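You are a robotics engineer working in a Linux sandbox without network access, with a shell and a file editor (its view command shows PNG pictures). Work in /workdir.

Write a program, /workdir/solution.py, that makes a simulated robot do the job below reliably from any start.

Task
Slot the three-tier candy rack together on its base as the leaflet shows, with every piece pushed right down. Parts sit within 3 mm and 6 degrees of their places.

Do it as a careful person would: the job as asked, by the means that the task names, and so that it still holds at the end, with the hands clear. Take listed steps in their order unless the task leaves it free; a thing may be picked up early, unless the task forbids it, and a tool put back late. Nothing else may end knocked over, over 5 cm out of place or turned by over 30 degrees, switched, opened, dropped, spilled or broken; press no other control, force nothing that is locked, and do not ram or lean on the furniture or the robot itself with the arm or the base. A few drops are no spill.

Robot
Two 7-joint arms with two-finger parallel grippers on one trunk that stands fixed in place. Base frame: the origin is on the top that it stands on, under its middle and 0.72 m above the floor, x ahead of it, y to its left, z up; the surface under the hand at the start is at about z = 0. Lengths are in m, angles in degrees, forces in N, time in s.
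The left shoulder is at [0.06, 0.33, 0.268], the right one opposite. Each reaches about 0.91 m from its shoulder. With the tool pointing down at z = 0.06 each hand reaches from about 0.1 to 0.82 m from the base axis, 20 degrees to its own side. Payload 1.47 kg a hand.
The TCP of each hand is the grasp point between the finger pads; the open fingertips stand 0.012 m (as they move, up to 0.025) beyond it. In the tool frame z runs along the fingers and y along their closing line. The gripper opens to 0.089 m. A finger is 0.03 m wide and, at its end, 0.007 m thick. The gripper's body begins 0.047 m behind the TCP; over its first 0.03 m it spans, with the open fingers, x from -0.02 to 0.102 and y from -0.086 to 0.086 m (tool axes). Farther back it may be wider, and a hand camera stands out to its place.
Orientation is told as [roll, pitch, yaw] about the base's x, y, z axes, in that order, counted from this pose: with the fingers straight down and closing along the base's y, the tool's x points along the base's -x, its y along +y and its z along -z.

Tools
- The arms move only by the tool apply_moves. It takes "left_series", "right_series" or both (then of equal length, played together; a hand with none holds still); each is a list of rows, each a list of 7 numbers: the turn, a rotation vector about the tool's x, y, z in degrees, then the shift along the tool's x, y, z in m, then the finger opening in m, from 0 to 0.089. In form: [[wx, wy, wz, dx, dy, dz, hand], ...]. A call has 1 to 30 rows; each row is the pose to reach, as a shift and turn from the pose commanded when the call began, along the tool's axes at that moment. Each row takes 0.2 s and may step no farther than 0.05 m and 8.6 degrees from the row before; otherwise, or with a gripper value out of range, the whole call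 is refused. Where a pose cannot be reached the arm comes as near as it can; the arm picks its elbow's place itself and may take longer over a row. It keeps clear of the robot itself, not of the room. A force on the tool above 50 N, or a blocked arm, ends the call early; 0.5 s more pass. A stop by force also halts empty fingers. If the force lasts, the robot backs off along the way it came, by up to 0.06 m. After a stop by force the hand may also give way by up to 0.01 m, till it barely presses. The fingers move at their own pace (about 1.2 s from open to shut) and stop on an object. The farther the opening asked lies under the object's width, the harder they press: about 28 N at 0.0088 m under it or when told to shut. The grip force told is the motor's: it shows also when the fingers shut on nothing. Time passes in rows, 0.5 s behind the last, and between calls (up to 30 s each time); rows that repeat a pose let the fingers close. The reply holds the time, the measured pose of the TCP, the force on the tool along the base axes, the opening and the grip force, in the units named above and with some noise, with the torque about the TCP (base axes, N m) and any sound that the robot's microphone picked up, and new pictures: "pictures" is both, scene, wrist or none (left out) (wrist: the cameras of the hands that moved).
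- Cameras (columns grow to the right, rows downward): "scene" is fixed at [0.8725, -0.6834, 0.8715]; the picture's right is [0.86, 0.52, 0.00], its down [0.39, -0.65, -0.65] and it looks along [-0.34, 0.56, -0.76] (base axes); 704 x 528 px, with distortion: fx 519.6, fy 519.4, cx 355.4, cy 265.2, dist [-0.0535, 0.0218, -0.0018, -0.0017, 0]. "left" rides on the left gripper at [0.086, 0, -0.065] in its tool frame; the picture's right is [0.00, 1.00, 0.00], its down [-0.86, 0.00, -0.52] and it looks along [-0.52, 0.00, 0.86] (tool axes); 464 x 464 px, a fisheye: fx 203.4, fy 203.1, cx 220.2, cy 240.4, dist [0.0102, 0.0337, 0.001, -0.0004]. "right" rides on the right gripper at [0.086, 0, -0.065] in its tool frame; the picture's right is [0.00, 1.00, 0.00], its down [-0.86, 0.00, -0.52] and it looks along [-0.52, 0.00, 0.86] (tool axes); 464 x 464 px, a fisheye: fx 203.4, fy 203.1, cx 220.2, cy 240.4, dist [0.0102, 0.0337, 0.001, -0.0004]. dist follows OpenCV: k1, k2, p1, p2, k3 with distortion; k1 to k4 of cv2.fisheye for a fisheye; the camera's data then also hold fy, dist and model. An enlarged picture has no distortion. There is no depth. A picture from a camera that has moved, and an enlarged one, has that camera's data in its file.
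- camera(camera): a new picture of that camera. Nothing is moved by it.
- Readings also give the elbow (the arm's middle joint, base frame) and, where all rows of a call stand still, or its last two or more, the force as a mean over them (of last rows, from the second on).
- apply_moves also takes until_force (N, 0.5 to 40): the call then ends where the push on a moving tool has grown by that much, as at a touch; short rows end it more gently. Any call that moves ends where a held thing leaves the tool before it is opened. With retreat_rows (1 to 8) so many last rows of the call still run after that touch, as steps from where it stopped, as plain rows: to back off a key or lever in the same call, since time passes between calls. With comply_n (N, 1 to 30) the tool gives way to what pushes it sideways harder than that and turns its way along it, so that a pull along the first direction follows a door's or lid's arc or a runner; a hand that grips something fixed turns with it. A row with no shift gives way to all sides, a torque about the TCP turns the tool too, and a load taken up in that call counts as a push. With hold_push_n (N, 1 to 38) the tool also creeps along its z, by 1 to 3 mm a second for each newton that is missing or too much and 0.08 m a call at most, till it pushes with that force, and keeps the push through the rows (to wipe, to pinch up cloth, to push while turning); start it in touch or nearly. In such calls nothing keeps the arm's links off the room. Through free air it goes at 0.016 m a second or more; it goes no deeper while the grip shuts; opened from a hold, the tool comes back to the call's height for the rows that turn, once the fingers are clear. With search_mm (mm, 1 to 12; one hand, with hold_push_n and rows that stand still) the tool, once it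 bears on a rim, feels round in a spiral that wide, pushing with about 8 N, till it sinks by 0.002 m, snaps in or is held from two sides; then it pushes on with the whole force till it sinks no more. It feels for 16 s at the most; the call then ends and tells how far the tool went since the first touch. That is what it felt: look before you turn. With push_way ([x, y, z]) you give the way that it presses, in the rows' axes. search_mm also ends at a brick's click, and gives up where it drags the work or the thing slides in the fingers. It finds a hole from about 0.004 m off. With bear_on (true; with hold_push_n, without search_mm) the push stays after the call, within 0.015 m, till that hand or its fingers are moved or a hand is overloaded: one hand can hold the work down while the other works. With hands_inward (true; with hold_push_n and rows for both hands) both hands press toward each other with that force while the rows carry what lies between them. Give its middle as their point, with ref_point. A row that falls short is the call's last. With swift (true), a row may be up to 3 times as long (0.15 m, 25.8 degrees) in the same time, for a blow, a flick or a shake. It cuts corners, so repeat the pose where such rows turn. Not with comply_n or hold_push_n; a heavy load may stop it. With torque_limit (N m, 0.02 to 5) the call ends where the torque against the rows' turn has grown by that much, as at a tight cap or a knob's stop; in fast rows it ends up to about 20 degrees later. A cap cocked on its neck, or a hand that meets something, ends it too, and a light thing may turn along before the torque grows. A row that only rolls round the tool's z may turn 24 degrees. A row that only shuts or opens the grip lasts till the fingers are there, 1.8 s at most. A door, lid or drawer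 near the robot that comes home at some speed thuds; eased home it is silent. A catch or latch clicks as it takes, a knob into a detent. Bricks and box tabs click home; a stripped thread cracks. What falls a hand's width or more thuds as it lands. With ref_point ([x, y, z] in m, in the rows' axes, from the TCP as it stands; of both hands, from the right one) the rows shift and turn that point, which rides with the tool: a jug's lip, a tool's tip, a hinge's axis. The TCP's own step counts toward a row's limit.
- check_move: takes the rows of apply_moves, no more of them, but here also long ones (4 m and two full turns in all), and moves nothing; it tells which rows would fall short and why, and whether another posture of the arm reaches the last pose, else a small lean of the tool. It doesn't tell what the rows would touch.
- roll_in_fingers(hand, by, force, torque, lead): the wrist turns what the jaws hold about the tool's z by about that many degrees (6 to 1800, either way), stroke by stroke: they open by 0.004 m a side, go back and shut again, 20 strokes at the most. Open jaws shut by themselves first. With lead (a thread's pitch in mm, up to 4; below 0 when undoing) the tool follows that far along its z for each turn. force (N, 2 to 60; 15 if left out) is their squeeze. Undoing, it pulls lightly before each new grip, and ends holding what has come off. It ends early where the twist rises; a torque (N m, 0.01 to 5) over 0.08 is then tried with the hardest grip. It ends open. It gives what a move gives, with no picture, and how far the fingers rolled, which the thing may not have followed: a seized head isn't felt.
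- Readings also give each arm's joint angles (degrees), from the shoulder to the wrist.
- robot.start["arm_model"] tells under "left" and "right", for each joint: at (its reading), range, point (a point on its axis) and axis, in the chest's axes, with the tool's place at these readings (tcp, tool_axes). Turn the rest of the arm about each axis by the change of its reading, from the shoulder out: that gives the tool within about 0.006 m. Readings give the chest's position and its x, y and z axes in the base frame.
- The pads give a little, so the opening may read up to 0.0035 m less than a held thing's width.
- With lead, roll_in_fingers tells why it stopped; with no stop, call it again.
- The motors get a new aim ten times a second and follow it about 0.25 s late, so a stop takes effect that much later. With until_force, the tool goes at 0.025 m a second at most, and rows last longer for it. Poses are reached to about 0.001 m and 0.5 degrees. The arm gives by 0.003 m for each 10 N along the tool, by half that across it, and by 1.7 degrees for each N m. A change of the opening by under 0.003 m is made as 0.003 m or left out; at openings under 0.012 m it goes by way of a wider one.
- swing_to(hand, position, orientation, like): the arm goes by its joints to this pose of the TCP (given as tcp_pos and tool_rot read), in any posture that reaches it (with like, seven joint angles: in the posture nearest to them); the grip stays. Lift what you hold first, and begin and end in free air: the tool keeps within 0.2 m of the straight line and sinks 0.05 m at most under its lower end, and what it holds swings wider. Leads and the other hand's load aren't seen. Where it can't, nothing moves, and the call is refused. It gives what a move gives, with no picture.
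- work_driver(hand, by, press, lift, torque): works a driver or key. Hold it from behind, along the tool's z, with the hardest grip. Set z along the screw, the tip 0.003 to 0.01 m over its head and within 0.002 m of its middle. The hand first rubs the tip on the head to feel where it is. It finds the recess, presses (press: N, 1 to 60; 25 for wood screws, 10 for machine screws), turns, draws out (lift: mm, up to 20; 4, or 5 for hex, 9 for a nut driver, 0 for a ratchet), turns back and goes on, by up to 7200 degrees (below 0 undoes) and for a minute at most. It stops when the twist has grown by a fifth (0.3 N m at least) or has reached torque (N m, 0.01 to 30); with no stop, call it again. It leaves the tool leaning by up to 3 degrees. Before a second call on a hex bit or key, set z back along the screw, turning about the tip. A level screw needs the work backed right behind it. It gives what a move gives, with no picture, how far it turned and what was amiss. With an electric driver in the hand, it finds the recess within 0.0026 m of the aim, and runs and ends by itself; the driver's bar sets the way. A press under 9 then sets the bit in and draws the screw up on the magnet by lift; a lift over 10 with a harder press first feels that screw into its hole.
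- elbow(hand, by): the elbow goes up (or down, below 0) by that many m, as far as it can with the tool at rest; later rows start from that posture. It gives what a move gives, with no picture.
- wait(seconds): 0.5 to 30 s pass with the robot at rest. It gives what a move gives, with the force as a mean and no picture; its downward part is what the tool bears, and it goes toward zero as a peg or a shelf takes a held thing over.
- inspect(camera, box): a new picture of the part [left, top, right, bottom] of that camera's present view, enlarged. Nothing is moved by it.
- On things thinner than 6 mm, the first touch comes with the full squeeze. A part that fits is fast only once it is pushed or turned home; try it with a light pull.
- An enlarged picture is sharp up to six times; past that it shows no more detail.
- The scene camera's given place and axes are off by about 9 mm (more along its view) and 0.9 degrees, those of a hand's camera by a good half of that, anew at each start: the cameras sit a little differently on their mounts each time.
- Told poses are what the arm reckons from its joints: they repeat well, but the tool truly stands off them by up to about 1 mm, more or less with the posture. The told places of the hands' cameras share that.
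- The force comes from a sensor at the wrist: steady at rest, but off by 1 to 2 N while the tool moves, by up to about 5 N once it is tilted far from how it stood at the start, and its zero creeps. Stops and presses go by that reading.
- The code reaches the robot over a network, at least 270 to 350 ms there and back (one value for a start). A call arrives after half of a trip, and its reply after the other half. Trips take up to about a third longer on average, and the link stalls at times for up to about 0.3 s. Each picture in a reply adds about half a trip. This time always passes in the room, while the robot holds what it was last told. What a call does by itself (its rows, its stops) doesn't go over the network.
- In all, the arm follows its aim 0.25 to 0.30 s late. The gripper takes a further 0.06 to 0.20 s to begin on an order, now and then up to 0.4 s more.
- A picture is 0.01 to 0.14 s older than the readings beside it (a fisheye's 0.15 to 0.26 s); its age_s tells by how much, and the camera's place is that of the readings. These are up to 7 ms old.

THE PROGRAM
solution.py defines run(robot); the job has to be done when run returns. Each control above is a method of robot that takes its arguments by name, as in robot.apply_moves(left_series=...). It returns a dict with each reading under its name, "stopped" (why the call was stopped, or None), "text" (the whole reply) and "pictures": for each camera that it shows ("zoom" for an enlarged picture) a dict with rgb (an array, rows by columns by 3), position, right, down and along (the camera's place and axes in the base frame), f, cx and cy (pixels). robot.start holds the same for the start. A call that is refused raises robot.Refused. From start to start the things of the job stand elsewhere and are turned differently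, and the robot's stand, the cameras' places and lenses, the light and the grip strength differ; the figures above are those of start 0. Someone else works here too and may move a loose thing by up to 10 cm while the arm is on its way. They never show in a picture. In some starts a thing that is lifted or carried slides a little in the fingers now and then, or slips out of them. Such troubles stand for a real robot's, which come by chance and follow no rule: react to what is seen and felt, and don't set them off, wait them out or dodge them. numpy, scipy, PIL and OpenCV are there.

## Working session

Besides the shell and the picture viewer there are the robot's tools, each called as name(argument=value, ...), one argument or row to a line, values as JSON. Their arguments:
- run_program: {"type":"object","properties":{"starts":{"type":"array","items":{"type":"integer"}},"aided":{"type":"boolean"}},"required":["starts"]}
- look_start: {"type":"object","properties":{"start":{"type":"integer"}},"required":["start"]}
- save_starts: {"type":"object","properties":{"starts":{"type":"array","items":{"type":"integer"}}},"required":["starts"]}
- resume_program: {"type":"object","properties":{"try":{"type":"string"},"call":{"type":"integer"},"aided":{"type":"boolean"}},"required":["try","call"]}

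Start 0 reads:
clock: 0.0
left_tcp_pos: [0.4114, 0.2118, 0.3164]
left_tool_rot: [0.0, 0.0, 0.0]
left_force: [0.0, 0.0, 0.0]
left_moment: [0.0, 0.0, 0.0]
left_finger_gap: 0.0888
left_gripper_force: 0.0
left_joint angles: [37.6, -22.1, -15.7, 123.3, -6.0, 78.1, -155.8]
left_elbow: [0.0189, 0.38, 0.559]
right_tcp_pos: [0.4118, -0.2115, 0.2868]
right_tool_rot: [0.0, 0.0, -0.1]
right_force: [0.0, 0.0, 0.0]
right_moment: [0.0, 0.0, 0.0]
right_finger_gap: 0.0888
right_gripper_force: 0.0
right_joint angles: [78.8, -34.0, -47.7, 126.6, -24.9, 78.9, -138.3]
right_elbow: [0.072, -0.469, 0.5309]
chest position: [-0.0, -0.0002, 0.268]
chest axes: [[1.0, -0.0004, 0.0], [0.0004, 1.0, 0.0], [0.0, 0.0, 1.0]]
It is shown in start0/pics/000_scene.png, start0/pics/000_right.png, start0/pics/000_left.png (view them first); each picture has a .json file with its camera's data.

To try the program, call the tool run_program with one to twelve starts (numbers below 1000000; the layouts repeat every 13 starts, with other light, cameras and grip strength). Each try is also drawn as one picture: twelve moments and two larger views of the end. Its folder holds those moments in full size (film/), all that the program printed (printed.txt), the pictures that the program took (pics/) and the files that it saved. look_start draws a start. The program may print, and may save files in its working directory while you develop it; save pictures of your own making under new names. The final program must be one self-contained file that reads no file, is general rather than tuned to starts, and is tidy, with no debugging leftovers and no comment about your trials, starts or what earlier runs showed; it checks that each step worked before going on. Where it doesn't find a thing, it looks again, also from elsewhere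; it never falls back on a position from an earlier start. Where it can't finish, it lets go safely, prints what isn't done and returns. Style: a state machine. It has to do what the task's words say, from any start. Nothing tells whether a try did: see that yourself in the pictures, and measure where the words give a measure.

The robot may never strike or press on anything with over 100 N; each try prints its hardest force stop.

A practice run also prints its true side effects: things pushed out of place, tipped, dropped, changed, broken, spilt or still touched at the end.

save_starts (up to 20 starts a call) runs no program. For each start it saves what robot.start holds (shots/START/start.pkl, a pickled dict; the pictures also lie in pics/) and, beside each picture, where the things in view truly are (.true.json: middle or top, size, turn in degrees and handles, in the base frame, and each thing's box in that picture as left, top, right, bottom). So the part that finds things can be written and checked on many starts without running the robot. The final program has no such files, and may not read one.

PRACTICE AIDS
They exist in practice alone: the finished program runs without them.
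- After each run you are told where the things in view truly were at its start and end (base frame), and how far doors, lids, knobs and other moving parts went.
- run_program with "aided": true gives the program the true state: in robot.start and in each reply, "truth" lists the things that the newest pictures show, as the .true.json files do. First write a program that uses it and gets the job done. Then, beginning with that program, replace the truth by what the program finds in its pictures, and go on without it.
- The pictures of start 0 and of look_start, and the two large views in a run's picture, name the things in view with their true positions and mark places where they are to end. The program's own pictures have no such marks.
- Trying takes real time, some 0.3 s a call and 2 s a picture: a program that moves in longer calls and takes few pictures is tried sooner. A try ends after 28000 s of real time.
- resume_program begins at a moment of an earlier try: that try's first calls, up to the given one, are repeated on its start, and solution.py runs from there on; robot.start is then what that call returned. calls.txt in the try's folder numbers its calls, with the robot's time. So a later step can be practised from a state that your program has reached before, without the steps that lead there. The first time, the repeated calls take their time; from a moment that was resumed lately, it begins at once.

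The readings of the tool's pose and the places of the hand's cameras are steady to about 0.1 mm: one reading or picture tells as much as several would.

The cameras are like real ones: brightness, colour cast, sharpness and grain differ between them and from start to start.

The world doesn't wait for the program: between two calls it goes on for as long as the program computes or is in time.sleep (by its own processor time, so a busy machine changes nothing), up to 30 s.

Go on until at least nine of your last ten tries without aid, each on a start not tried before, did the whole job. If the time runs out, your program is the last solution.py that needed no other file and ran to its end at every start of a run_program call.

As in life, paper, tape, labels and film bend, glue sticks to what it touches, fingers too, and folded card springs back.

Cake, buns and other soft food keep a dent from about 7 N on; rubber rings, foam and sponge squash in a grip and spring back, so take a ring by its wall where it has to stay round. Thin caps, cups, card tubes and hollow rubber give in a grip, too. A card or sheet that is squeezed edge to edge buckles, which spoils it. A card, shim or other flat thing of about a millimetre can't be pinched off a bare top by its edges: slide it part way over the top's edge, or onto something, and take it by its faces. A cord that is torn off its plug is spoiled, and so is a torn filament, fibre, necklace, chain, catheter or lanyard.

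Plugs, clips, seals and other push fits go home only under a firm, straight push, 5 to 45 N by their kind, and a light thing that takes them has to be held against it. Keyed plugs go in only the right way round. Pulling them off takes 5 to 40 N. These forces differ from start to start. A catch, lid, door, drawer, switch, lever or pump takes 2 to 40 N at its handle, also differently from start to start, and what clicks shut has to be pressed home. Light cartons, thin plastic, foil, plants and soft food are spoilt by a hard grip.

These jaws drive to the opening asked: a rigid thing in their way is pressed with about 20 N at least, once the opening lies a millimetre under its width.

```bash
cd /workdir; ls -laR . | head -50; cat start0/pics/*.json; nproc; free -g; python3 -c "import cv2, numpy, scipy; print(cv2.__version__, numpy.__version__, scipy.__version__)"; python3 --version
```

```text
.:
total 16
drwxr-xr-x  4 agent agent 4096 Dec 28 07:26 .
drwxr-xr-x 22 root  root  4096 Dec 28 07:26 ..
drwxr-xr-x  2 agent agent 4096 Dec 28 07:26 pics
drwxr-xr-x  3 agent agent 4096 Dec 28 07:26 start0

./pics:
total 8
drwxr-xr-x 2 agent agent 4096 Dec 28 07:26 .
drwxr-xr-x 4 agent agent 4096 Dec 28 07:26 ..

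./start0:
total 12
drwxr-xr-x 3 agent agent 4096 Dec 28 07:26 .
drwxr-xr-x 4 agent agent 4096 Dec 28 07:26 ..
drwxr-xr-x 2 agent agent 4096 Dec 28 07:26 pics

./start0/pics:
total 1208
drwxr-xr-x 2 agent agent   4096 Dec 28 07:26 .
drwxr-xr-x 3 agent agent   4096 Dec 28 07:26 ..
-rw-r--r-- 1 agent agent    272 Jan  1  1970 000_left.json
-rw-r--r-- 1 agent agent 348854 Jan  1  1970 000_left.png
-rw-r--r-- 1 agent agent    273 Jan  1  1970 000_right.json
-rw-r--r-- 1 agent agent 284568 Jan  1  1970 000_right.png
-rw-r--r-- 1 agent agent    276 Jan  1  1970 000_scene.json
-rw-r--r-- 1 agent agent 575401 Jan  1  1970 000_scene.png
{"position": [0.3256, 0.2115, 0.3808], "right": [0.0011, 1.0, -0.0009], "down": [0.8563, -0.0005, 0.5165], "along": [0.5165, -0.0013, -0.8563], "f": 203.4, "cx": 220.2, "cy": 240.4, "fy": 203.1, "dist": [0.0102, 0.0337, 0.001, -0.0004], "model": "fisheye", "age_s": 0.179}{"position": [0.3254, -0.2117, 0.3512], "right": [0.0034, 1.0, -0.0004], "down": [0.8563, -0.0026, 0.5166], "along": [0.5166, -0.0021, -0.8563], "f": 203.4, "cx": 220.2, "cy": 240.4, "fy": 203.1, "dist": [0.0102, 0.0337, 0.001, -0.0004], "model": "fisheye", "age_s": 0.236}{"position": [0.8725, -0.6834, 0.8715], "right": [0.8569, 0.5156, 0.0], "down": [0.3902, -0.6486, -0.6535], "along": [-0.3369, 0.56, -0.7569], "f": 519.6, "cx": 355.4, "cy": 265.2, "fy": 519.4, "dist": [-0.0535, 0.0218, -0.0018, -0.0017, 0], "model": "radial", "age_s": 0.086}2
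               total        used        free      shared  buff/cache   available
Mem:               3           0           3           0           0           3
Swap:              0           0           0
4.12.0 2.3.5 1.16.1
Python 3.13.15
```

View /workdir/start0/pics/000_scene.png

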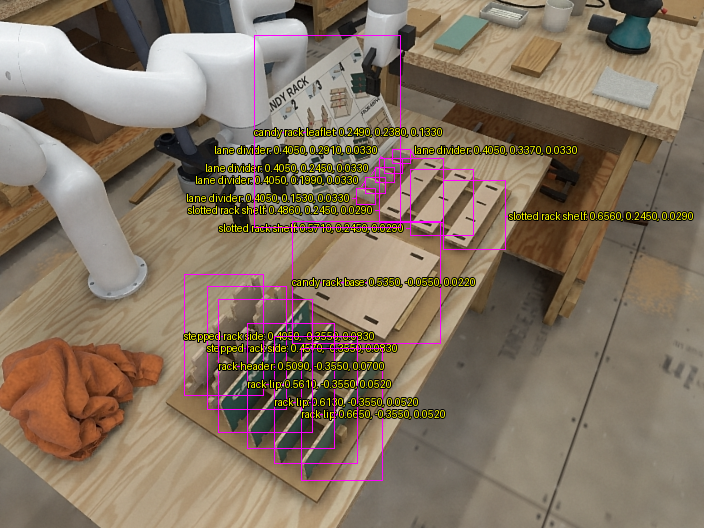

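View /workdir/start0/pics/000_right.png

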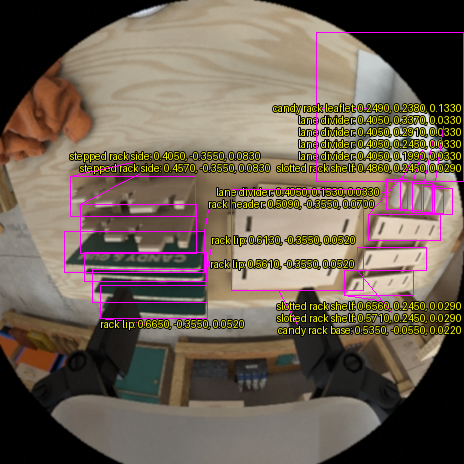

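View /workdir/start0/pics/000_left.png

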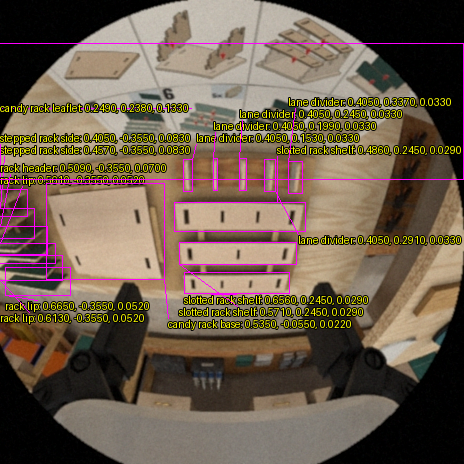

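save_starts(
  starts=[0,1,2,3,4,5,6,7,8,9,10,11,12],
)

```text
shots/0: start.pkl, pics/000_scene.true.json, pics/000_right.true.json, pics/000_left.true.json
shots/1: start.pkl, pics/000_scene.true.json, pics/000_right.true.json, pics/000_left.true.json
shots/2: start.pkl, pics/000_scene.true.json, pics/000_right.true.json, pics/000_left.true.json
shots/3: start.pkl, pics/000_scene.true.json, pics/000_right.true.json, pics/000_left.true.json
shots/4: start.pkl, pics/000_scene.true.json, pics/000_right.true.json, pics/000_left.true.json
shots/5: start.pkl, pics/000_scene.true.json, pics/000_right.true.json, pics/000_left.true.json
shots/6: start.pkl, pics/000_scene.true.json, pics/000_right.true.json, pics/000_left.true.json
shots/7: start.pkl, pics/000_scene.true.json, pics/000_right.true.json, pics/000_left.true.json
shots/8: start.pkl, pics/000_scene.true.json, pics/000_right.true.json, pics/000_left.true.json
shots/9: start.pkl, pics/000_scene.true.json, pics/000_right.true.json, pics/000_left.true.json
shots/10: start.pkl, pics/000_scene.true.json, pics/000_right.true.json, pics/000_left.true.json
shots/11: start.pkl, pics/000_scene.true.json, pics/000_right.true.json, pics/000_left.true.json
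shots/12: start.pkl, pics/000_scene.true.json, pics/000_right.true.json, pics/000_left.true.json
```

look_start(
  start=1,
)

```text
clock: 0.0
left_tcp_pos: [0.3953, 0.2398, 0.3169]
left_tool_rot: [0.0, 0.0, 0.0]
left_force: [0.0, 0.0, 0.0]
left_moment: [0.0, 0.0, 0.0]
left_finger_gap: 0.0889
left_gripper_force: 0.0
left_joint angles: [68.9, -36.4, -39.9, 125.9, -22.5, 84.1, -142.6]
left_elbow: [0.0409, 0.4739, 0.5279]
right_tcp_pos: [0.3699, -0.1287, 0.3073]
right_tool_rot: [0.0, 0.0, 0.0]
right_force: [0.0, 0.0, 0.0]
right_moment: [0.0, 0.0, 0.0]
right_finger_gap: 0.0889
right_gripper_force: 0.0
right_joint angles: [54.8, -22.7, -18.1, 125.0, -7.1, 76.7, -140.4]
right_elbow: [0.0349, -0.3939, 0.558]
chest position: [-0.0, -0.0, 0.268]
chest axes: [[1.0, 0.0, 0.0], [0.0, 1.0, 0.0], [0.0, 0.0, 1.0]]
pictures: runs/002_start1/pics/000_scene.png, runs/002_start1/pics/000_right.png, runs/002_start1/pics/000_left.png
```

```bash
cd /workdir; ls -R shots/0 runs; cat shots/0/pics/000_scene.true.json; echo; python3 -c "
import pickle
s=pickle.load(open('shots/0/start.pkl','rb'))
for k,v in s.items():
    if k=='pictures':
        for c,p in v.items(): print(c,{a:(b if a!='rgb' else b.shape) for a,b in p.items()})
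    else: print(k,repr(v))
"
```

```text
runs:
002_start1

runs/002_start1:
pics

runs/002_start1/pics:
000_left.json
000_left.png
000_right.json
000_right.png
000_scene.json
000_scene.png

shots/0:
pics
start.pkl

shots/0/pics:
000_left.json
000_left.png
000_left.true.json
000_right.json
000_right.png
000_right.true.json
000_scene.json
000_scene.png
000_scene.true.json
{"time_s": 0.0, "things": [{"name": "stepped rack side", "centre": [0.457, -0.355, 0.083], "size": [0.216, 0.009, 0.138], "yaw": 90.0, "tilt": 0, "foot_top_z": [0.014, 0.152], "box": [207, 286, 286, 409]}, {"name": "stepped rack side", "centre": [0.405, -0.355, 0.083], "size": [0.216, 0.009, 0.138], "yaw": 90.0, "tilt": 0, "foot_top_z": [0.014, 0.152], "box": [184, 274, 263, 395]}, {"name": "slotted rack shelf", "centre": [0.656, 0.245, 0.029], "size": [0.24, 0.055, 0.009], "yaw": 90.0, "tilt": 0, "foot_top_z": [0.024, 0.033], "box": [443, 180, 505, 249]}, {"name": "slotted rack shelf", "centre": [0.486, 0.245, 0.029], "size": [0.24, 0.055, 0.009], "yaw": 90.0, "tilt": 0, "foot_top_z": [0.024, 0.033], "box": [379, 158, 443, 222]}, {"name": "slotted rack shelf", "centre": [0.571, 0.245, 0.029], "size": [0.24, 0.055, 0.009], "yaw": 90.0, "tilt": 0, "foot_top_z": [0.024, 0.033], "box": [410, 169, 473, 235]}, {"name": "rack lip", "centre": [0.665, -0.355, 0.052], "size": [0.24, 0.006, 0.075], "yaw": 90.0, "tilt": 0, "foot_top_z": [0.014, 0.089], "box": [301, 348, 382, 480]}, {"name": "rack lip", "centre": [0.613, -0.355, 0.052], "size": [0.24, 0.006, 0.075], "yaw": 90.0, "tilt": 0, "foot_top_z": [0.014, 0.089], "box": [274, 336, 357, 463]}, {"name": "rack lip", "centre": [0.561, -0.355, 0.052], "size": [0.24, 0.006, 0.075], "yaw": 90.0, "tilt": 0, "foot_top_z": [0.014, 0.089], "box": [247, 323, 334, 448]}, {"name":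 "rack header", "centre": [0.509, -0.355, 0.07], "size": [0.24, 0.006, 0.112], "yaw": 90.0, "tilt": 0, "foot_top_z": [0.014, 0.126], "box": [218, 299, 312, 432]}, {"name": "lane divider", "centre": [0.405, 0.153, 0.033], "size": [0.052, 0.006, 0.034], "yaw": 180.0, "tilt": 0, "foot_top_z": [0.016, 0.05], "box": [356, 188, 375, 204]}, {"name": "lane divider", "centre": [0.405, 0.199, 0.033], "size": [0.052, 0.006, 0.034], "yaw": 180.0, "tilt": 0, "foot_top_z": [0.016, 0.05], "box": [365, 177, 385, 193]}, {"name": "lane divider", "centre": [0.405, 0.245, 0.033], "size": [0.052, 0.006, 0.034], "yaw": 180.0, "tilt": 0, "foot_top_z": [0.016, 0.05], "box": [375, 167, 394, 182]}, {"name": "lane divider", "centre": [0.405, 0.291, 0.033], "size": [0.052, 0.006, 0.034], "yaw": 180.0, "tilt": 0, "foot_top_z": [0.016, 0.05], "box": [384, 158, 402, 173]}, {"name": "lane divider", "centre": [0.405, 0.337, 0.033], "size": [0.052, 0.006, 0.034], "yaw": 180.0, "tilt": 0, "foot_top_z": [0.016, 0.05], "box": [392, 149, 410, 163]}, {"name": "candy rack leaflet", "centre": [0.249, 0.238, 0.133], "size": [0.42, 0.193, 0.265], "yaw": 90.0, "tilt": 0, "foot_top_z": [0.0, 0.265], "box": [254, 35, 400, 227]}, {"name": "candy rack base", "centre": [0.535, -0.055, 0.022], "size": [0.25, 0.22, 0.015], "yaw": 90.0, "tilt": 0, "foot_top_z": [0.014, 0.029], "box": [292, 221, 440, 343]}]}
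stopped None
text 'clock: 0.0\nleft_tcp_pos: [0.4114, 0.2118, 0.3164]\nleft_tool_rot: [0.0, 0.0, 0.0]\nleft_force: [0.0, 0.0, 0.0]\nleft_moment: [0.0, 0.0, 0.0]\nleft_finger_gap: 0.0888\nleft_gripper_force: 0.0\nleft_joint angles: [37.6, -22.1, -15.7, 123.3, -6.0, 78.1, -155.8]\nleft_elbow: [0.0189, 0.38, 0.559]\nright_tcp_pos: [0.4118, -0.2115, 0.2868]\nright_tool_rot: [0.0, 0.0, -0.1]\nright_force: [0.0, 0.0, 0.0]\nright_moment: [0.0, 0.0, 0.0]\nright_finger_gap: 0.0888\nright_gripper_force: 0.0\nright_joint angles: [78.8, -34.0, -47.7, 126.6, -24.9, 78.9, -138.3]\nright_elbow: [0.072, -0.469, 0.5309]\nchest position: [-0.0, -0.0002, 0.268]\nchest axes: [[1.0, -0.0004, 0.0], [0.0004, 1.0, 0.0], [0.0, 0.0, 1.0]]'
clock 0.0
left_tcp_pos [0.4114, 0.2118, 0.3164]
left_tool_rot [0.0, 0.0, 0.0]
left_force [0.0, 0.0, 0.0]
left_moment [0.0, 0.0, 0.0]
left_finger_gap 0.0888
left_gripper_force 0.0
left_joint angles [37.6, -22.1, -15.7, 123.3, -6.0, 78.1, -155.8]
left_elbow [0.0189, 0.38, 0.559]
right_tcp_pos [0.4118, -0.2115, 0.2868]
right_tool_rot [0.0, 0.0, -0.1]
right_force [0.0, 0.0, 0.0]
right_moment [0.0, 0.0, 0.0]
right_finger_gap 0.0888
right_gripper_force 0.0
right_joint angles [78.8, -34.0, -47.7, 126.6, -24.9, 78.9, -138.3]
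right_elbow [0.072, -0.469, 0.5309]
chest position [-0.0, -0.0002, 0.268]
chest axes [[1.0, -0.0004, 0.0], [0.0004, 1.0, 0.0], [0.0, 0.0, 1.0]]
scene {'position': array([ 0.8725, -0.6834,  0.8715]), 'right': array([0.8569, 0.5156, 0.    ]), 'down': array([ 0.3902, -0.6486, -0.6535]), 'along': array([-0.3369,  0.56  , -0.7569]), 'f': 519.6, 'cx': 355.4, 'cy': 265.2, 'fy': 519.4, 'dist': array([-0.0535,  0.0218, -0.0018, -0.0017,  0.    ]), 'model': 'radial', 'age_s': 0.086, 'rgb': (528, 704, 3)}
right {'position': array([ 0.3254, -0.2117,  0.3512]), 'right': array([ 3.4e-03,  1.0e+00, -4.0e-04]), 'down': array([ 0.8563, -0.0026,  0.5166]), 'along': array([ 0.5166, -0.0021, -0.8563]), 'f': 203.4, 'cx': 220.2, 'cy': 240.4, 'fy': 203.1, 'dist': array([ 0.0102,  0.0337,  0.001 , -0.0004]), 'model': 'fisheye', 'age_s': 0.236, 'rgb': (464, 464, 3)}
left {'position': array([0.3256, 0.2115, 0.3808]), 'right': array([ 1.1e-03,  1.0e+00, -9.0e-04]), 'down': array([ 8.563e-01, -5.000e-04,  5.165e-01]), 'along': array([ 0.5165, -0.0013, -0.8563]), 'f': 203.4, 'cx': 220.2, 'cy': 240.4, 'fy': 203.1, 'dist': array([ 0.0102,  0.0337,  0.001 , -0.0004]), 'model': 'fisheye', 'age_s': 0.179, 'rgb': (464, 464, 3)}
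arm_model {'left': {'at': [37.56, -22.06, -15.71, 123.32, -5.96, 78.08, -155.81], 'range': [[-175.0, 175.0], [-116.0, 118.0], [-175.0, 175.0], [-3.0, 181.0], [-175.0, 175.0], [-95.0, 178.0], [-175.0, 175.0]], 'point': [[0.06, 0.33, 0.0], [0.06, 0.33, 0.0], [-0.0272, 0.3971, 0.2716], [0.0186, 0.3798, 0.2906], [0.3421, 0.2433, 0.2951], [0.3421, 0.2433, 0.2951], [0.4114, 0.2122, 0.1981]], 'axis': [[0.0, 0.0, -1.0], [0.6096, 0.7927, 0.0], [0.2978, -0.229, -0.9268], [0.3879, 0.9161, -0.1017], [-0.8925, 0.4009, 0.2069], [0.4097, 0.9122, -0.0001], [0.0004, 0.0, 1.0]], 'slides': [False, False, False, False, False, False, False], 'tcp': [0.4113, 0.2122, 0.0483], 'tool_axes': [[-1.0, 0.0, 0.0004], [0.0, 1.0, 0.0], [-0.0004, 0.0, -1.0]]}, 'right': {'at': [78.83, -33.98, -47.74, 126.64, -24.9, 78.86, -138.31], 'range': [[-175.0, 175.0], [-116.0, 118.0], [-175.0, 175.0], [-3.0, 181.0], [-175.0, 175.0], [-95.0, 178.0], [-175.0, 175.0]], 'point': [[0.06, -0.33, 0.0], [0.06, -0.33, 0.0], [0.0283, -0.4906, 0.243], [0.0721, -0.4694, 0.2627], [0.3553, -0.2619, 0.2655], [0.3553, -0.2619, 0.2655], [0.4121, -0.2114, 0.1684]], 'axis': [[0.0, 0.0, 1.0], [-0.981, 0.1938, 0.0], [-0.1083, -0.5483, 0.8293], [-0.5408, 0.7324, 0.4136], [0.7339, 0.6511, -0.1934], [-0.6636, 0.7481, 0.0005], [-0.0005, 0.0002, -1.0]], 'slides': [False, False, False, False, False, False, False], 'tcp': [0.412, -0.2114, 0.0187], 'tool_axes': [[-1.0, 0.002, 0.0005], [0.002, 1.0, 0.0002], [-0.0005, 0.0002, -1.0]]}}
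```

View /workdir/runs/002_start1/pics/000_scene.png

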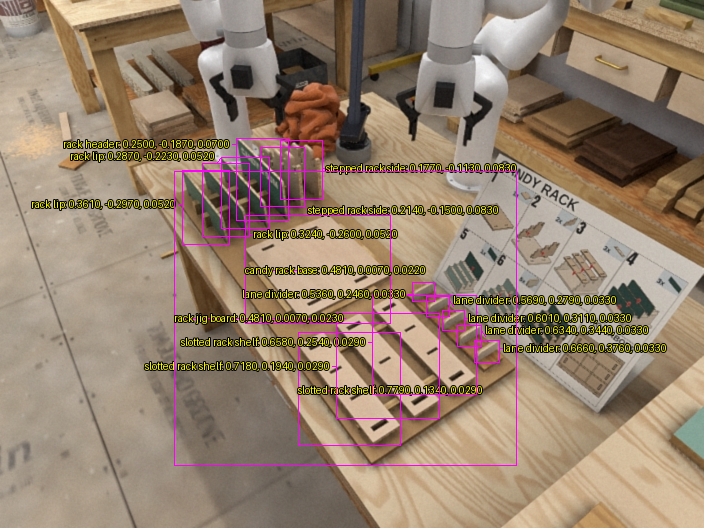

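```bash
cd /workdir; python3 -c "
import json,pickle
for i in range(13):
    seen={}
    for c in ['scene','left','right']:
        t=json.load(open(f'shots/{i}/pics/000_{c}.true.json'))
        for th in t['things']:
            seen[(th['name'],tuple(th['centre']))]=th
    s=pickle.load(open(f'shots/{i}/start.pkl','rb'))
    print('=====',i,s['left_tcp_pos'],s['right_tcp_pos'],s['chest position'],s['pictures']['scene']['position'],s['pictures']['scene']['f'],s['pictures']['left']['f'],s['pictures']['left']['cx'],s['pictures']['left']['cy'])
    for k in sorted(seen):
        th=seen[k]
        if i<3 or th['name'] not in ('lane divider','rack lip','slotted rack shelf'):
            print('  ',th['name'],th['centre'],th['size'],th['yaw'],th['foot_top_z'],{a:b for a,b in th.items() if a not in ('name','centre','size','yaw','foot_top_z','box','tilt')})
"
python3 -c "
from PIL import Image
W=Image.new('RGB',(704*3,528*2))
for k in range(2):
  for j in range(6):
    W.paste(Image.open(f'/workdir/shots/{k*6+j+1}/pics/000_scene.png'),(704*(j%3),528*(j//3)))
  W.save(f'/tmp/m{k}.png')
"
```

```text
===== 0 [0.4114, 0.2118, 0.3164] [0.4118, -0.2115, 0.2868] [-0.0, -0.0002, 0.268] [ 0.8725 -0.6834  0.8715] 519.6 203.4 220.2 240.4
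   candy rack base [0.535, -0.055, 0.022] [0.25, 0.22, 0.015] 90.0 [0.014, 0.029] {}
   candy rack leaflet [0.249, 0.238, 0.133] [0.42, 0.193, 0.265] 90.0 [0.0, 0.265] {}
   lane divider [0.405, 0.153, 0.033] [0.052, 0.006, 0.034] 180.0 [0.016, 0.05] {}
   lane divider [0.405, 0.199, 0.033] [0.052, 0.006, 0.034] 180.0 [0.016, 0.05] {}
   lane divider [0.405, 0.245, 0.033] [0.052, 0.006, 0.034] 180.0 [0.016, 0.05] {}
   lane divider [0.405, 0.291, 0.033] [0.052, 0.006, 0.034] 180.0 [0.016, 0.05] {}
   lane divider [0.405, 0.337, 0.033] [0.052, 0.006, 0.034] 180.0 [0.016, 0.05] {}
   rack header [0.509, -0.355, 0.07] [0.24, 0.006, 0.112] 90.0 [0.014, 0.126] {}
   rack lip [0.561, -0.355, 0.052] [0.24, 0.006, 0.075] 90.0 [0.014, 0.089] {}
   rack lip [0.613, -0.355, 0.052] [0.24, 0.006, 0.075] 90.0 [0.014, 0.089] {}
   rack lip [0.665, -0.355, 0.052] [0.24, 0.006, 0.075] 90.0 [0.014, 0.089] {}
   slotted rack shelf [0.486, 0.245, 0.029] [0.24, 0.055, 0.009] 90.0 [0.024, 0.033] {}
   slotted rack shelf [0.571, 0.245, 0.029] [0.24, 0.055, 0.009] 90.0 [0.024, 0.033] {}
   slotted rack shelf [0.656, 0.245, 0.029] [0.24, 0.055, 0.009] 90.0 [0.024, 0.033] {}
   stepped rack side [0.405, -0.355, 0.083] [0.216, 0.009, 0.138] 90.0 [0.014, 0.152] {}
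   stepped rack side [0.457, -0.355, 0.083] [0.216, 0.009, 0.138] 90.0 [0.014, 0.152] {}
===== 1 [0.3953, 0.2398, 0.3169] [0.3699, -0.1287, 0.3073] [-0.0, -0.0, 0.268] [1.303  0.2499 0.8182] 532.7 203.4 220.2 240.4
   candy rack base [0.481, 0.007, 0.022] [0.25, 0.22, 0.015] 45.0 [0.014, 0.029] {}
   lane divider [0.536, 0.246, 0.033] [0.052, 0.006, 0.034] 135.0 [0.016, 0.05] {}
   lane divider [0.569, 0.279, 0.033] [0.052, 0.006, 0.034] 135.0 [0.016, 0.05] {}
   lane divider [0.601, 0.311, 0.033] [0.052, 0.006, 0.034] 135.0 [0.016, 0.05] {}
   lane divider [0.634, 0.344, 0.033] [0.052, 0.006, 0.034] 135.0 [0.016, 0.05] {}
   lane divider [0.666, 0.376, 0.033] [0.052, 0.006, 0.034] 135.0 [0.016, 0.05] {}
   rack header [0.25, -0.187, 0.07] [0.24, 0.006, 0.112] 45.0 [0.014, 0.126] {}
   rack jig board [0.481, 0.007, 0.023] [0.88, 0.33, 0.046] 45.0 [0.0, 0.046] {}
   rack lip [0.287, -0.223, 0.052] [0.24, 0.006, 0.075] 45.0 [0.014, 0.089] {}
   rack lip [0.324, -0.26, 0.052] [0.24, 0.006, 0.075] 45.0 [0.014, 0.089] {}
   rack lip [0.361, -0.297, 0.052] [0.24, 0.006, 0.075] 45.0 [0.014, 0.089] {}
   slotted rack shelf [0.658, 0.254, 0.029] [0.24, 0.055, 0.009] 45.0 [0.024, 0.033] {}
   slotted rack shelf [0.718, 0.194, 0.029] [0.24, 0.055, 0.009] 45.0 [0.024, 0.033] {}
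   slotted rack shelf [0.779, 0.134, 0.029] [0.24, 0.055, 0.009] 45.0 [0.024, 0.033] {}
   stepped rack side [0.177, -0.113, 0.083] [0.216, 0.009, 0.138] 45.0 [0.014, 0.152] {}
   stepped rack side [0.214, -0.15, 0.083] [0.216, 0.009, 0.138] 45.0 [0.014, 0.152] {}
===== 2 [0.3972, 0.2374, 0.3367] [0.6651, -0.3299, 0.2156] [0.0, -0.0001, 0.2681] [1.2634 0.2481 0.8685] 536.6 203.4 220.2 240.4
   candy rack base [0.481, 0.007, 0.022] [0.25, 0.22, 0.015] 45.0 [0.014, 0.029] {}
   candy rack leaflet [0.495, 0.484, 0.133] [0.42, 0.193, 0.265] 46.0 [0.0, 0.265] {}
   lane divider [0.536, 0.246, 0.033] [0.052, 0.006, 0.034] 135.0 [0.016, 0.05] {}
   lane divider [0.569, 0.279, 0.033] [0.052, 0.006, 0.034] 135.0 [0.016, 0.05] {}
   lane divider [0.601, 0.311, 0.033] [0.052, 0.006, 0.034] 135.0 [0.016, 0.05] {}
   lane divider [0.634, 0.344, 0.033] [0.052, 0.006, 0.034] 135.0 [0.016, 0.05] {}
   lane divider [0.666, 0.376, 0.033] [0.052, 0.006, 0.034] 135.0 [0.016, 0.05] {}
   rack header [0.25, -0.187, 0.07] [0.24, 0.006, 0.112] 45.0 [0.014, 0.126] {}
   rack lip [0.287, -0.223, 0.052] [0.24, 0.006, 0.075] 45.0 [0.014, 0.089] {}
   rack lip [0.324, -0.26, 0.052] [0.24, 0.006, 0.075] 45.0 [0.014, 0.089] {}
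   rack lip [0.361, -0.297, 0.052] [0.24, 0.006, 0.075] 45.0 [0.014, 0.089] {}
   slotted rack shelf [0.658, 0.254, 0.029] [0.24, 0.055, 0.009] 45.0 [0.024, 0.033] {}
   slotted rack shelf [0.718, 0.194, 0.029] [0.24, 0.055, 0.009] 45.0 [0.024, 0.033] {}
   slotted rack shelf [0.779, 0.134, 0.029] [0.24, 0.055, 0.009] 45.0 [0.024, 0.033] {}
   stepped rack side [0.177, -0.113, 0.083] [0.216, 0.009, 0.138] 45.0 [0.014, 0.152] {}
   stepped rack side [0.214, -0.15, 0.083] [0.216, 0.009, 0.138] 45.0 [0.014, 0.152] {}
===== 3 [0.4361, 0.155, 0.2804] [0.4347, -0.1577, 0.2948] [0.0001, 0.0001, 0.2681] [0.8915 0.6579 0.8355] 513.0 203.4 220.2 240.4
   candy rack base [0.535, -0.055, 0.022] [0.25, 0.22, 0.015] 90.0 [0.014, 0.029] {}
   candy rack leaflet [0.227, 0.277, 0.133] [0.42, 0.193, 0.265] 88.0 [0.0, 0.265] {}
   rack header [0.509, -0.355, 0.07] [0.24, 0.006, 0.112] 90.0 [0.014, 0.126] {}
   stepped rack side [0.405, -0.355, 0.083] [0.216, 0.009, 0.138] 90.0 [0.014, 0.152] {}
   stepped rack side [0.457, -0.355, 0.083] [0.216, 0.009, 0.138] 90.0 [0.014, 0.152] {}
===== 4 [0.3552, 0.1643, 0.3525] [0.435, -0.1574, 0.284] [-0.0, -0.0001, 0.2677] [ 0.9166 -0.7463  0.7894] 534.4 203.4 220.2 240.4
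   candy rack base [0.535, -0.055, 0.022] [0.25, 0.22, 0.015] 90.0 [0.014, 0.029] {}
   rack header [0.509, -0.355, 0.07] [0.24, 0.006, 0.112] 90.0 [0.014, 0.126] {}
   rack jig board [0.535, -0.055, 0.023] [0.88, 0.33, 0.046] 90.0 [0.0, 0.046] {}
   stepped rack side [0.405, -0.355, 0.083] [0.216, 0.009, 0.138] 90.0 [0.014, 0.152] {}
   stepped rack side [0.457, -0.355, 0.083] [0.216, 0.009, 0.138] 90.0 [0.014, 0.152] {}
===== 5 [0.3064, 0.6455, 0.2743] [0.4564, -0.0787, 0.2793] [-0.0001, -0.0001, 0.2681] [ 0.4626 -0.7739  1.2151] 654.3 203.4 220.2 240.4
   candy rack base [0.481, 0.007, 0.022] [0.25, 0.22, 0.015] 45.0 [0.014, 0.029] {}
   rack header [0.25, -0.187, 0.07] [0.24, 0.006, 0.112] 45.0 [0.014, 0.126] {}
   rack jig board [0.481, 0.007, 0.023] [0.88, 0.33, 0.046] 45.0 [0.0, 0.046] {}
   stepped rack side [0.177, -0.113, 0.083] [0.216, 0.009, 0.138] 45.0 [0.014, 0.152] {}
   stepped rack side [0.214, -0.15, 0.083] [0.216, 0.009, 0.138] 45.0 [0.014, 0.152] {}
===== 6 [0.4013, 0.2307, 0.2896] [0.3866, -0.0629, 0.3273] [0.0001, 0.0001, 0.2679] [1.5905 0.1934 0.9614] 658.3 203.4 220.2 240.4
   candy rack base [0.481, 0.007, 0.022] [0.25, 0.22, 0.015] 45.0 [0.014, 0.029] {}
   rack header [0.25, -0.187, 0.07] [0.24, 0.006, 0.112] 45.0 [0.014, 0.126] {}
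   rack jig board [0.481, 0.007, 0.023] [0.88, 0.33, 0.046] 45.0 [0.0, 0.046] {}
   stepped rack side [0.177, -0.113, 0.083] [0.216, 0.009, 0.138] 45.0 [0.014, 0.152] {}
   stepped rack side [0.214, -0.15, 0.083] [0.216, 0.009, 0.138] 45.0 [0.014, 0.152] {}
===== 7 [0.3671, 0.2814, 0.351] [0.3784, -0.0998, 0.3447] [-0.0002, -0.0001, 0.2679] [1.3213 0.2634 0.7388] 514.9 203.4 220.2 240.4
   candy rack base [0.481, 0.007, 0.022] [0.25, 0.22, 0.015] 45.0 [0.014, 0.029] {}
   candy rack leaflet [0.473, 0.504, 0.133] [0.42, 0.193, 0.265] 43.0 [0.0, 0.265] {}
   rack header [0.25, -0.187, 0.07] [0.24, 0.006, 0.112] 45.0 [0.014, 0.126] {}
   stepped rack side [0.177, -0.113, 0.083] [0.216, 0.009, 0.138] 45.0 [0.014, 0.152] {}
   stepped rack side [0.214, -0.15, 0.083] [0.216, 0.009, 0.138] 45.0 [0.014, 0.152] {}
===== 8 [0.5134, 0.3342, 0.2783] [0.3804, -0.0924, 0.3233] [-0.0, 0.0, 0.268] [ 0.7707 -0.8864  0.9555] 658.3 203.4 220.2 240.4
   candy rack base [0.481, 0.007, 0.022] [0.25, 0.22, 0.015] 45.0 [0.014, 0.029] {}
   candy rack leaflet [0.575, 0.482, 0.093] [0.42, 0.193, 0.265] 152.0 [-0.007, 0.193] {}
   rack header [0.25, -0.187, 0.07] [0.24, 0.006, 0.112] 45.0 [0.014, 0.126] {}
   rack jig board [0.481, 0.007, 0.023] [0.88, 0.33, 0.046] 45.0 [0.0, 0.046] {}
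   stepped rack side [0.177, -0.113, 0.083] [0.216, 0.009, 0.138] 45.0 [0.014, 0.152] {}
   stepped rack side [0.214, -0.15, 0.083] [0.216, 0.009, 0.138] 45.0 [0.014, 0.152] {}
===== 9 [0.4099, 0.2153, 0.3031] [0.3778, -0.1013, 0.3174] [0.0002, -0.0, 0.2679] [1.4134 0.3688 0.7606] 629.5 203.4 220.2 240.4
   candy rack base [0.481, 0.006, 0.022] [0.25, 0.22, 0.015] 45.0 [0.014, 0.029] {}
   rack header [0.251, -0.187, 0.07] [0.24, 0.006, 0.112] 45.0 [0.014, 0.126] {}
   rack jig board [0.482, 0.006, 0.023] [0.88, 0.33, 0.046] 45.0 [0.0, 0.046] {}
   stepped rack side [0.177, -0.113, 0.083] [0.216, 0.009, 0.138] 45.0 [0.014, 0.152] {}
   stepped rack side [0.214, -0.15, 0.083] [0.216, 0.009, 0.138] 45.0 [0.014, 0.152] {}
===== 10 [0.434, 0.1604, 0.266] [0.4224, -0.1893, 0.3123] [0.0001, 0.0, 0.2679] [1.0164 0.6071 0.7849] 530.2 203.4 220.2 240.4
   candy rack base [0.535, -0.055, 0.022] [0.25, 0.22, 0.015] 90.0 [0.014, 0.029] {}
   candy rack leaflet [0.244, 0.24, 0.133] [0.42, 0.193, 0.265] 91.0 [0.0, 0.265] {}
   rack header [0.509, -0.355, 0.07] [0.24, 0.006, 0.112] 90.0 [0.014, 0.126] {}
   stepped rack side [0.405, -0.355, 0.083] [0.216, 0.009, 0.138] 90.0 [0.014, 0.152] {}
   stepped rack side [0.457, -0.355, 0.083] [0.216, 0.009, 0.138] 90.0 [0.014, 0.152] {}
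===== 11 [0.3397, 0.1944, 0.3575] [0.3872, -0.0583, 0.3487] [0.0001, 0.0001, 0.2681] [ 1.3633 -0.1434  1.2065] 658.3 203.4 220.2 240.4
   candy rack base [0.481, 0.007, 0.022] [0.25, 0.22, 0.015] 45.0 [0.014, 0.029] {}
   rack header [0.25, -0.187, 0.07] [0.24, 0.006, 0.112] 45.0 [0.014, 0.126] {}
   rack jig board [0.481, 0.007, 0.023] [0.88, 0.33, 0.046] 45.0 [0.0, 0.046] {}
   stepped rack side [0.177, -0.113, 0.083] [0.216, 0.009, 0.138] 45.0 [0.014, 0.152] {}
   stepped rack side [0.214, -0.15, 0.083] [0.216, 0.009, 0.138] 45.0 [0.014, 0.152] {}
===== 12 [0.4298, 0.1717, 0.2557] [0.4387, -0.1477, 0.2764] [-0.0001, 0.0002, 0.2679] [ 1.0832 -0.4972  0.9089] 600.4 203.4 220.2 240.4
   candy rack base [0.535, -0.055, 0.022] [0.25, 0.22, 0.015] 90.0 [0.014, 0.029] {}
   candy rack leaflet [0.241, 0.255, 0.133] [0.42, 0.193, 0.265] 90.0 [0.0, 0.265] {}
   rack header [0.509, -0.355, 0.07] [0.24, 0.006, 0.112] 90.0 [0.014, 0.126] {}
   stepped rack side [0.405, -0.355, 0.083] [0.216, 0.009, 0.138] 90.0 [0.014, 0.152] {}
   stepped rack side [0.457, -0.355, 0.083] [0.216, 0.009, 0.138] 90.0 [0.014, 0.152] {}
```

View /tmp/m0.png

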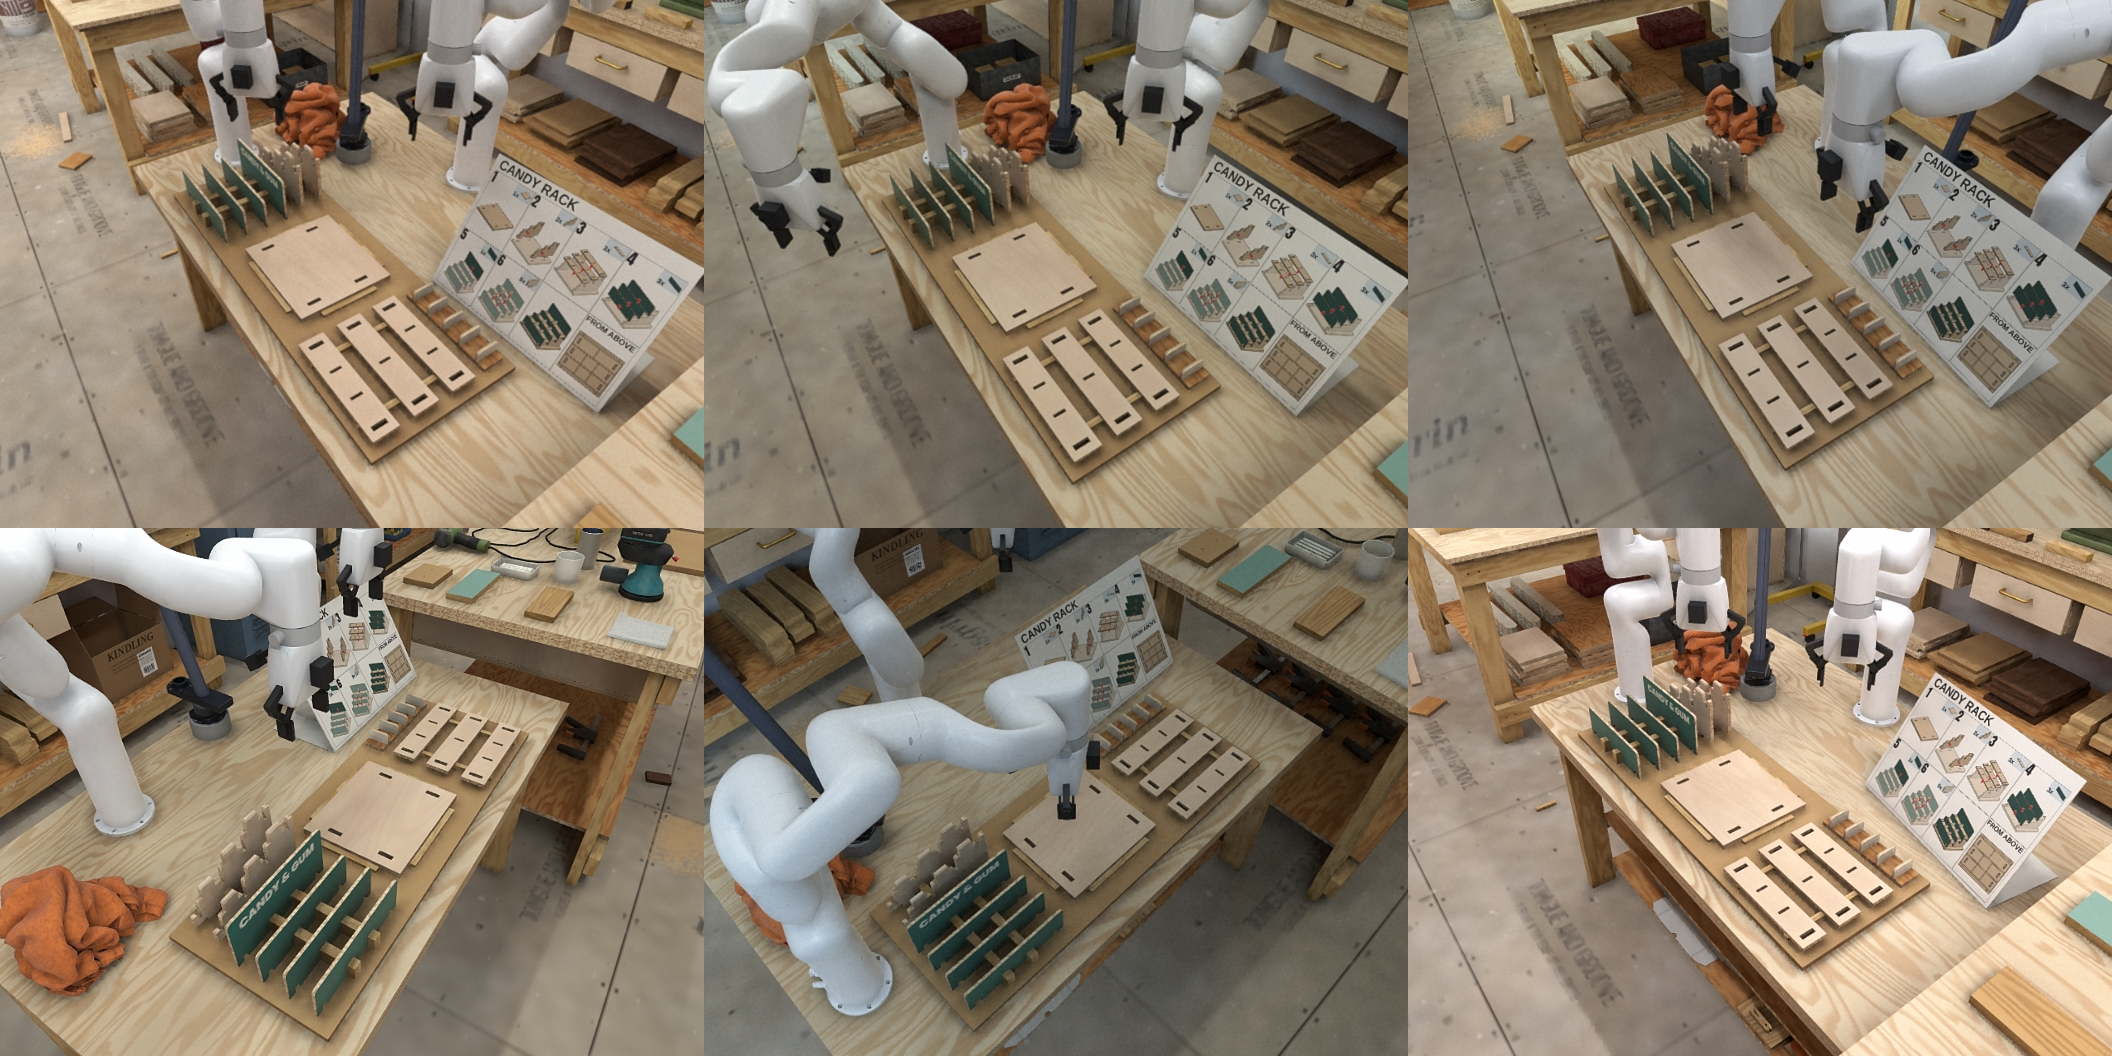

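View /tmp/m1.png

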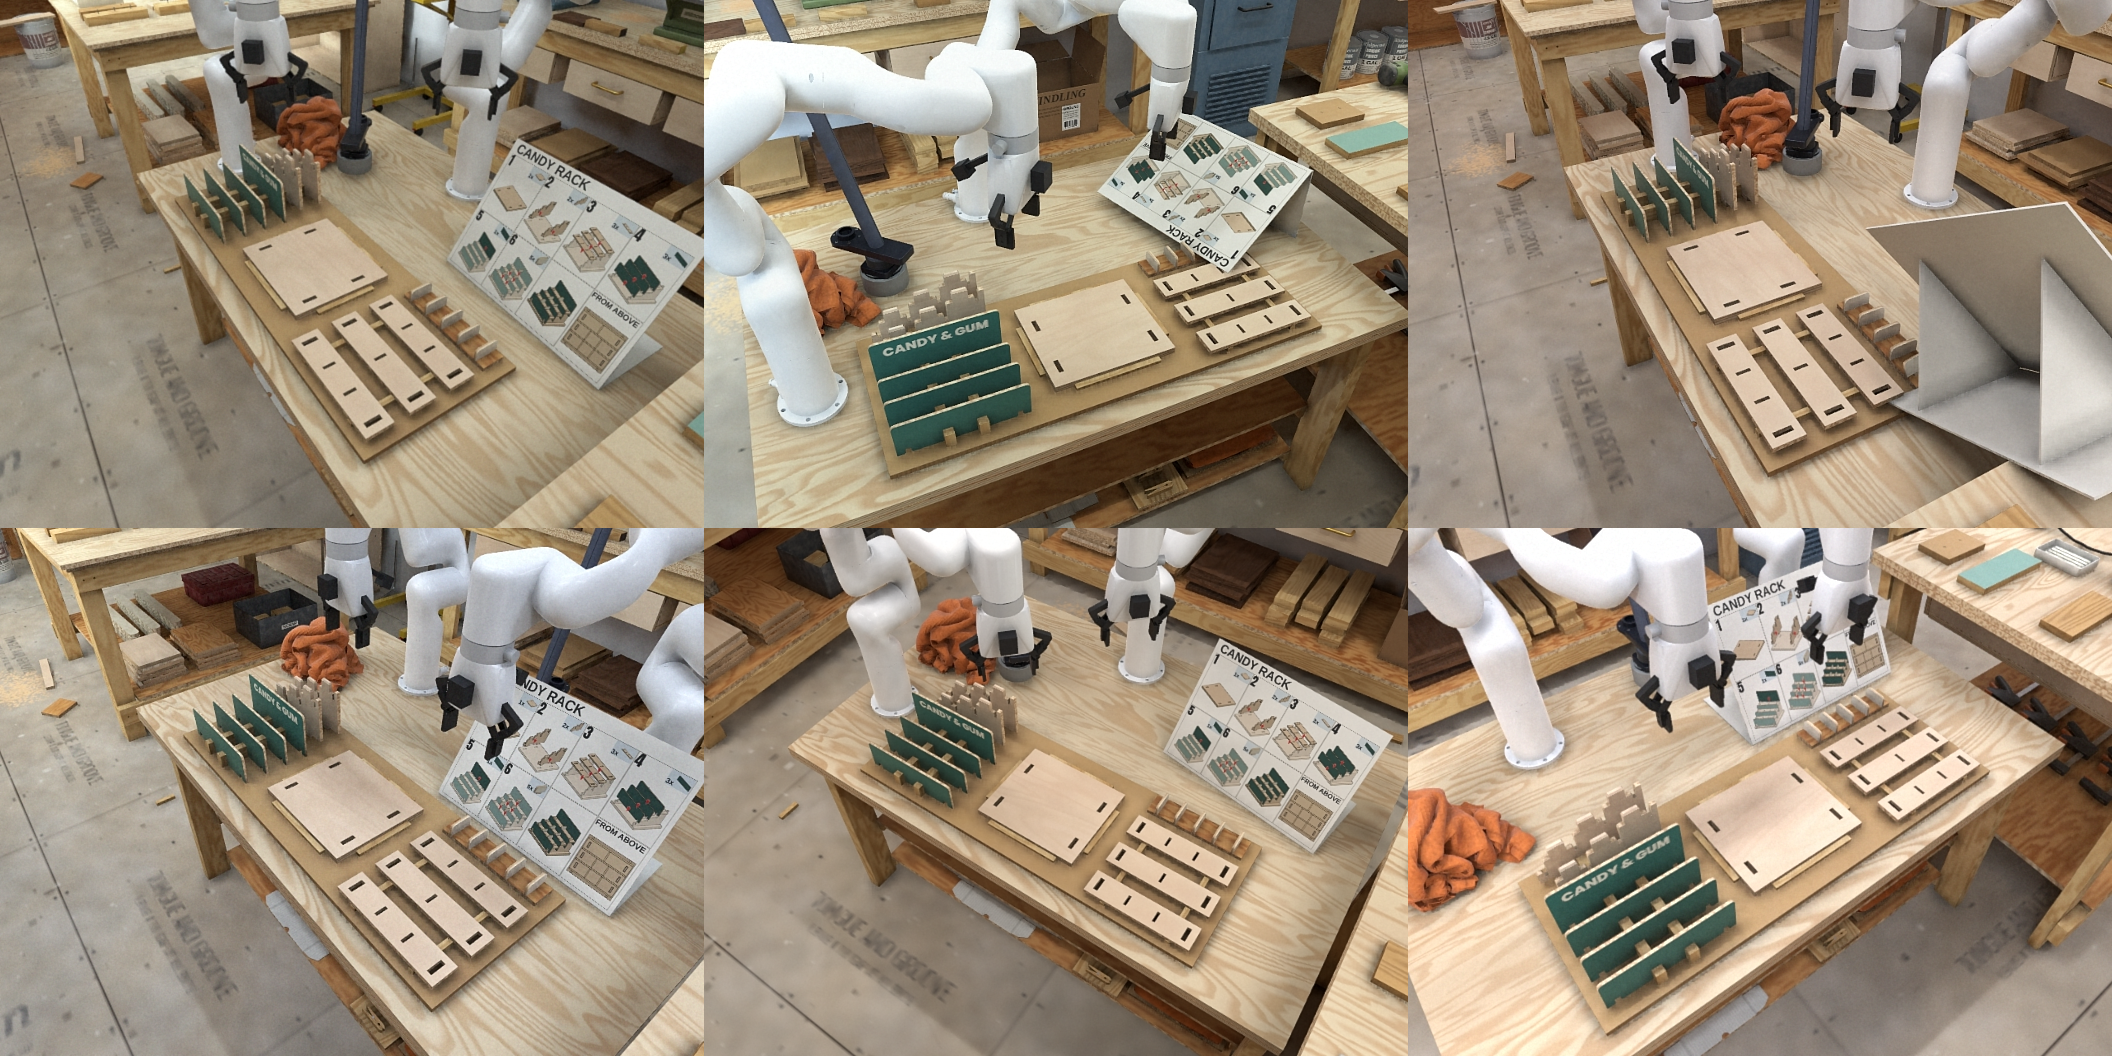

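```bash
cd /workdir; cat > solution.py <<'EOF'
import numpy as np
def run(robot):
    print([k for k in dir(robot) if not k.startswith('_')])
    for box in ([430,140,704,420],[460,160,580,270],[550,200,704,340],[430,230,560,340],[500,290,650,400],[170,130,330,260],[290,270,520,460],[400,275,510,375],[240,205,400,325]):
        r=robot.inspect(camera='scene',box=box)
        z=r['pictures']['zoom']
        print(box,{a:(b if a!='rgb' else b.shape) for a,b in z.items()}, r.keys())
    r=robot.inspect(camera='right',box=[100,100,300,300])
    z=r['pictures']['zoom']
    print({a:(b if a!='rgb' else b.shape) for a,b in z.items()}, r['text'])
    print(r.get('truth'))
EOF
```

```text
(no output)
```

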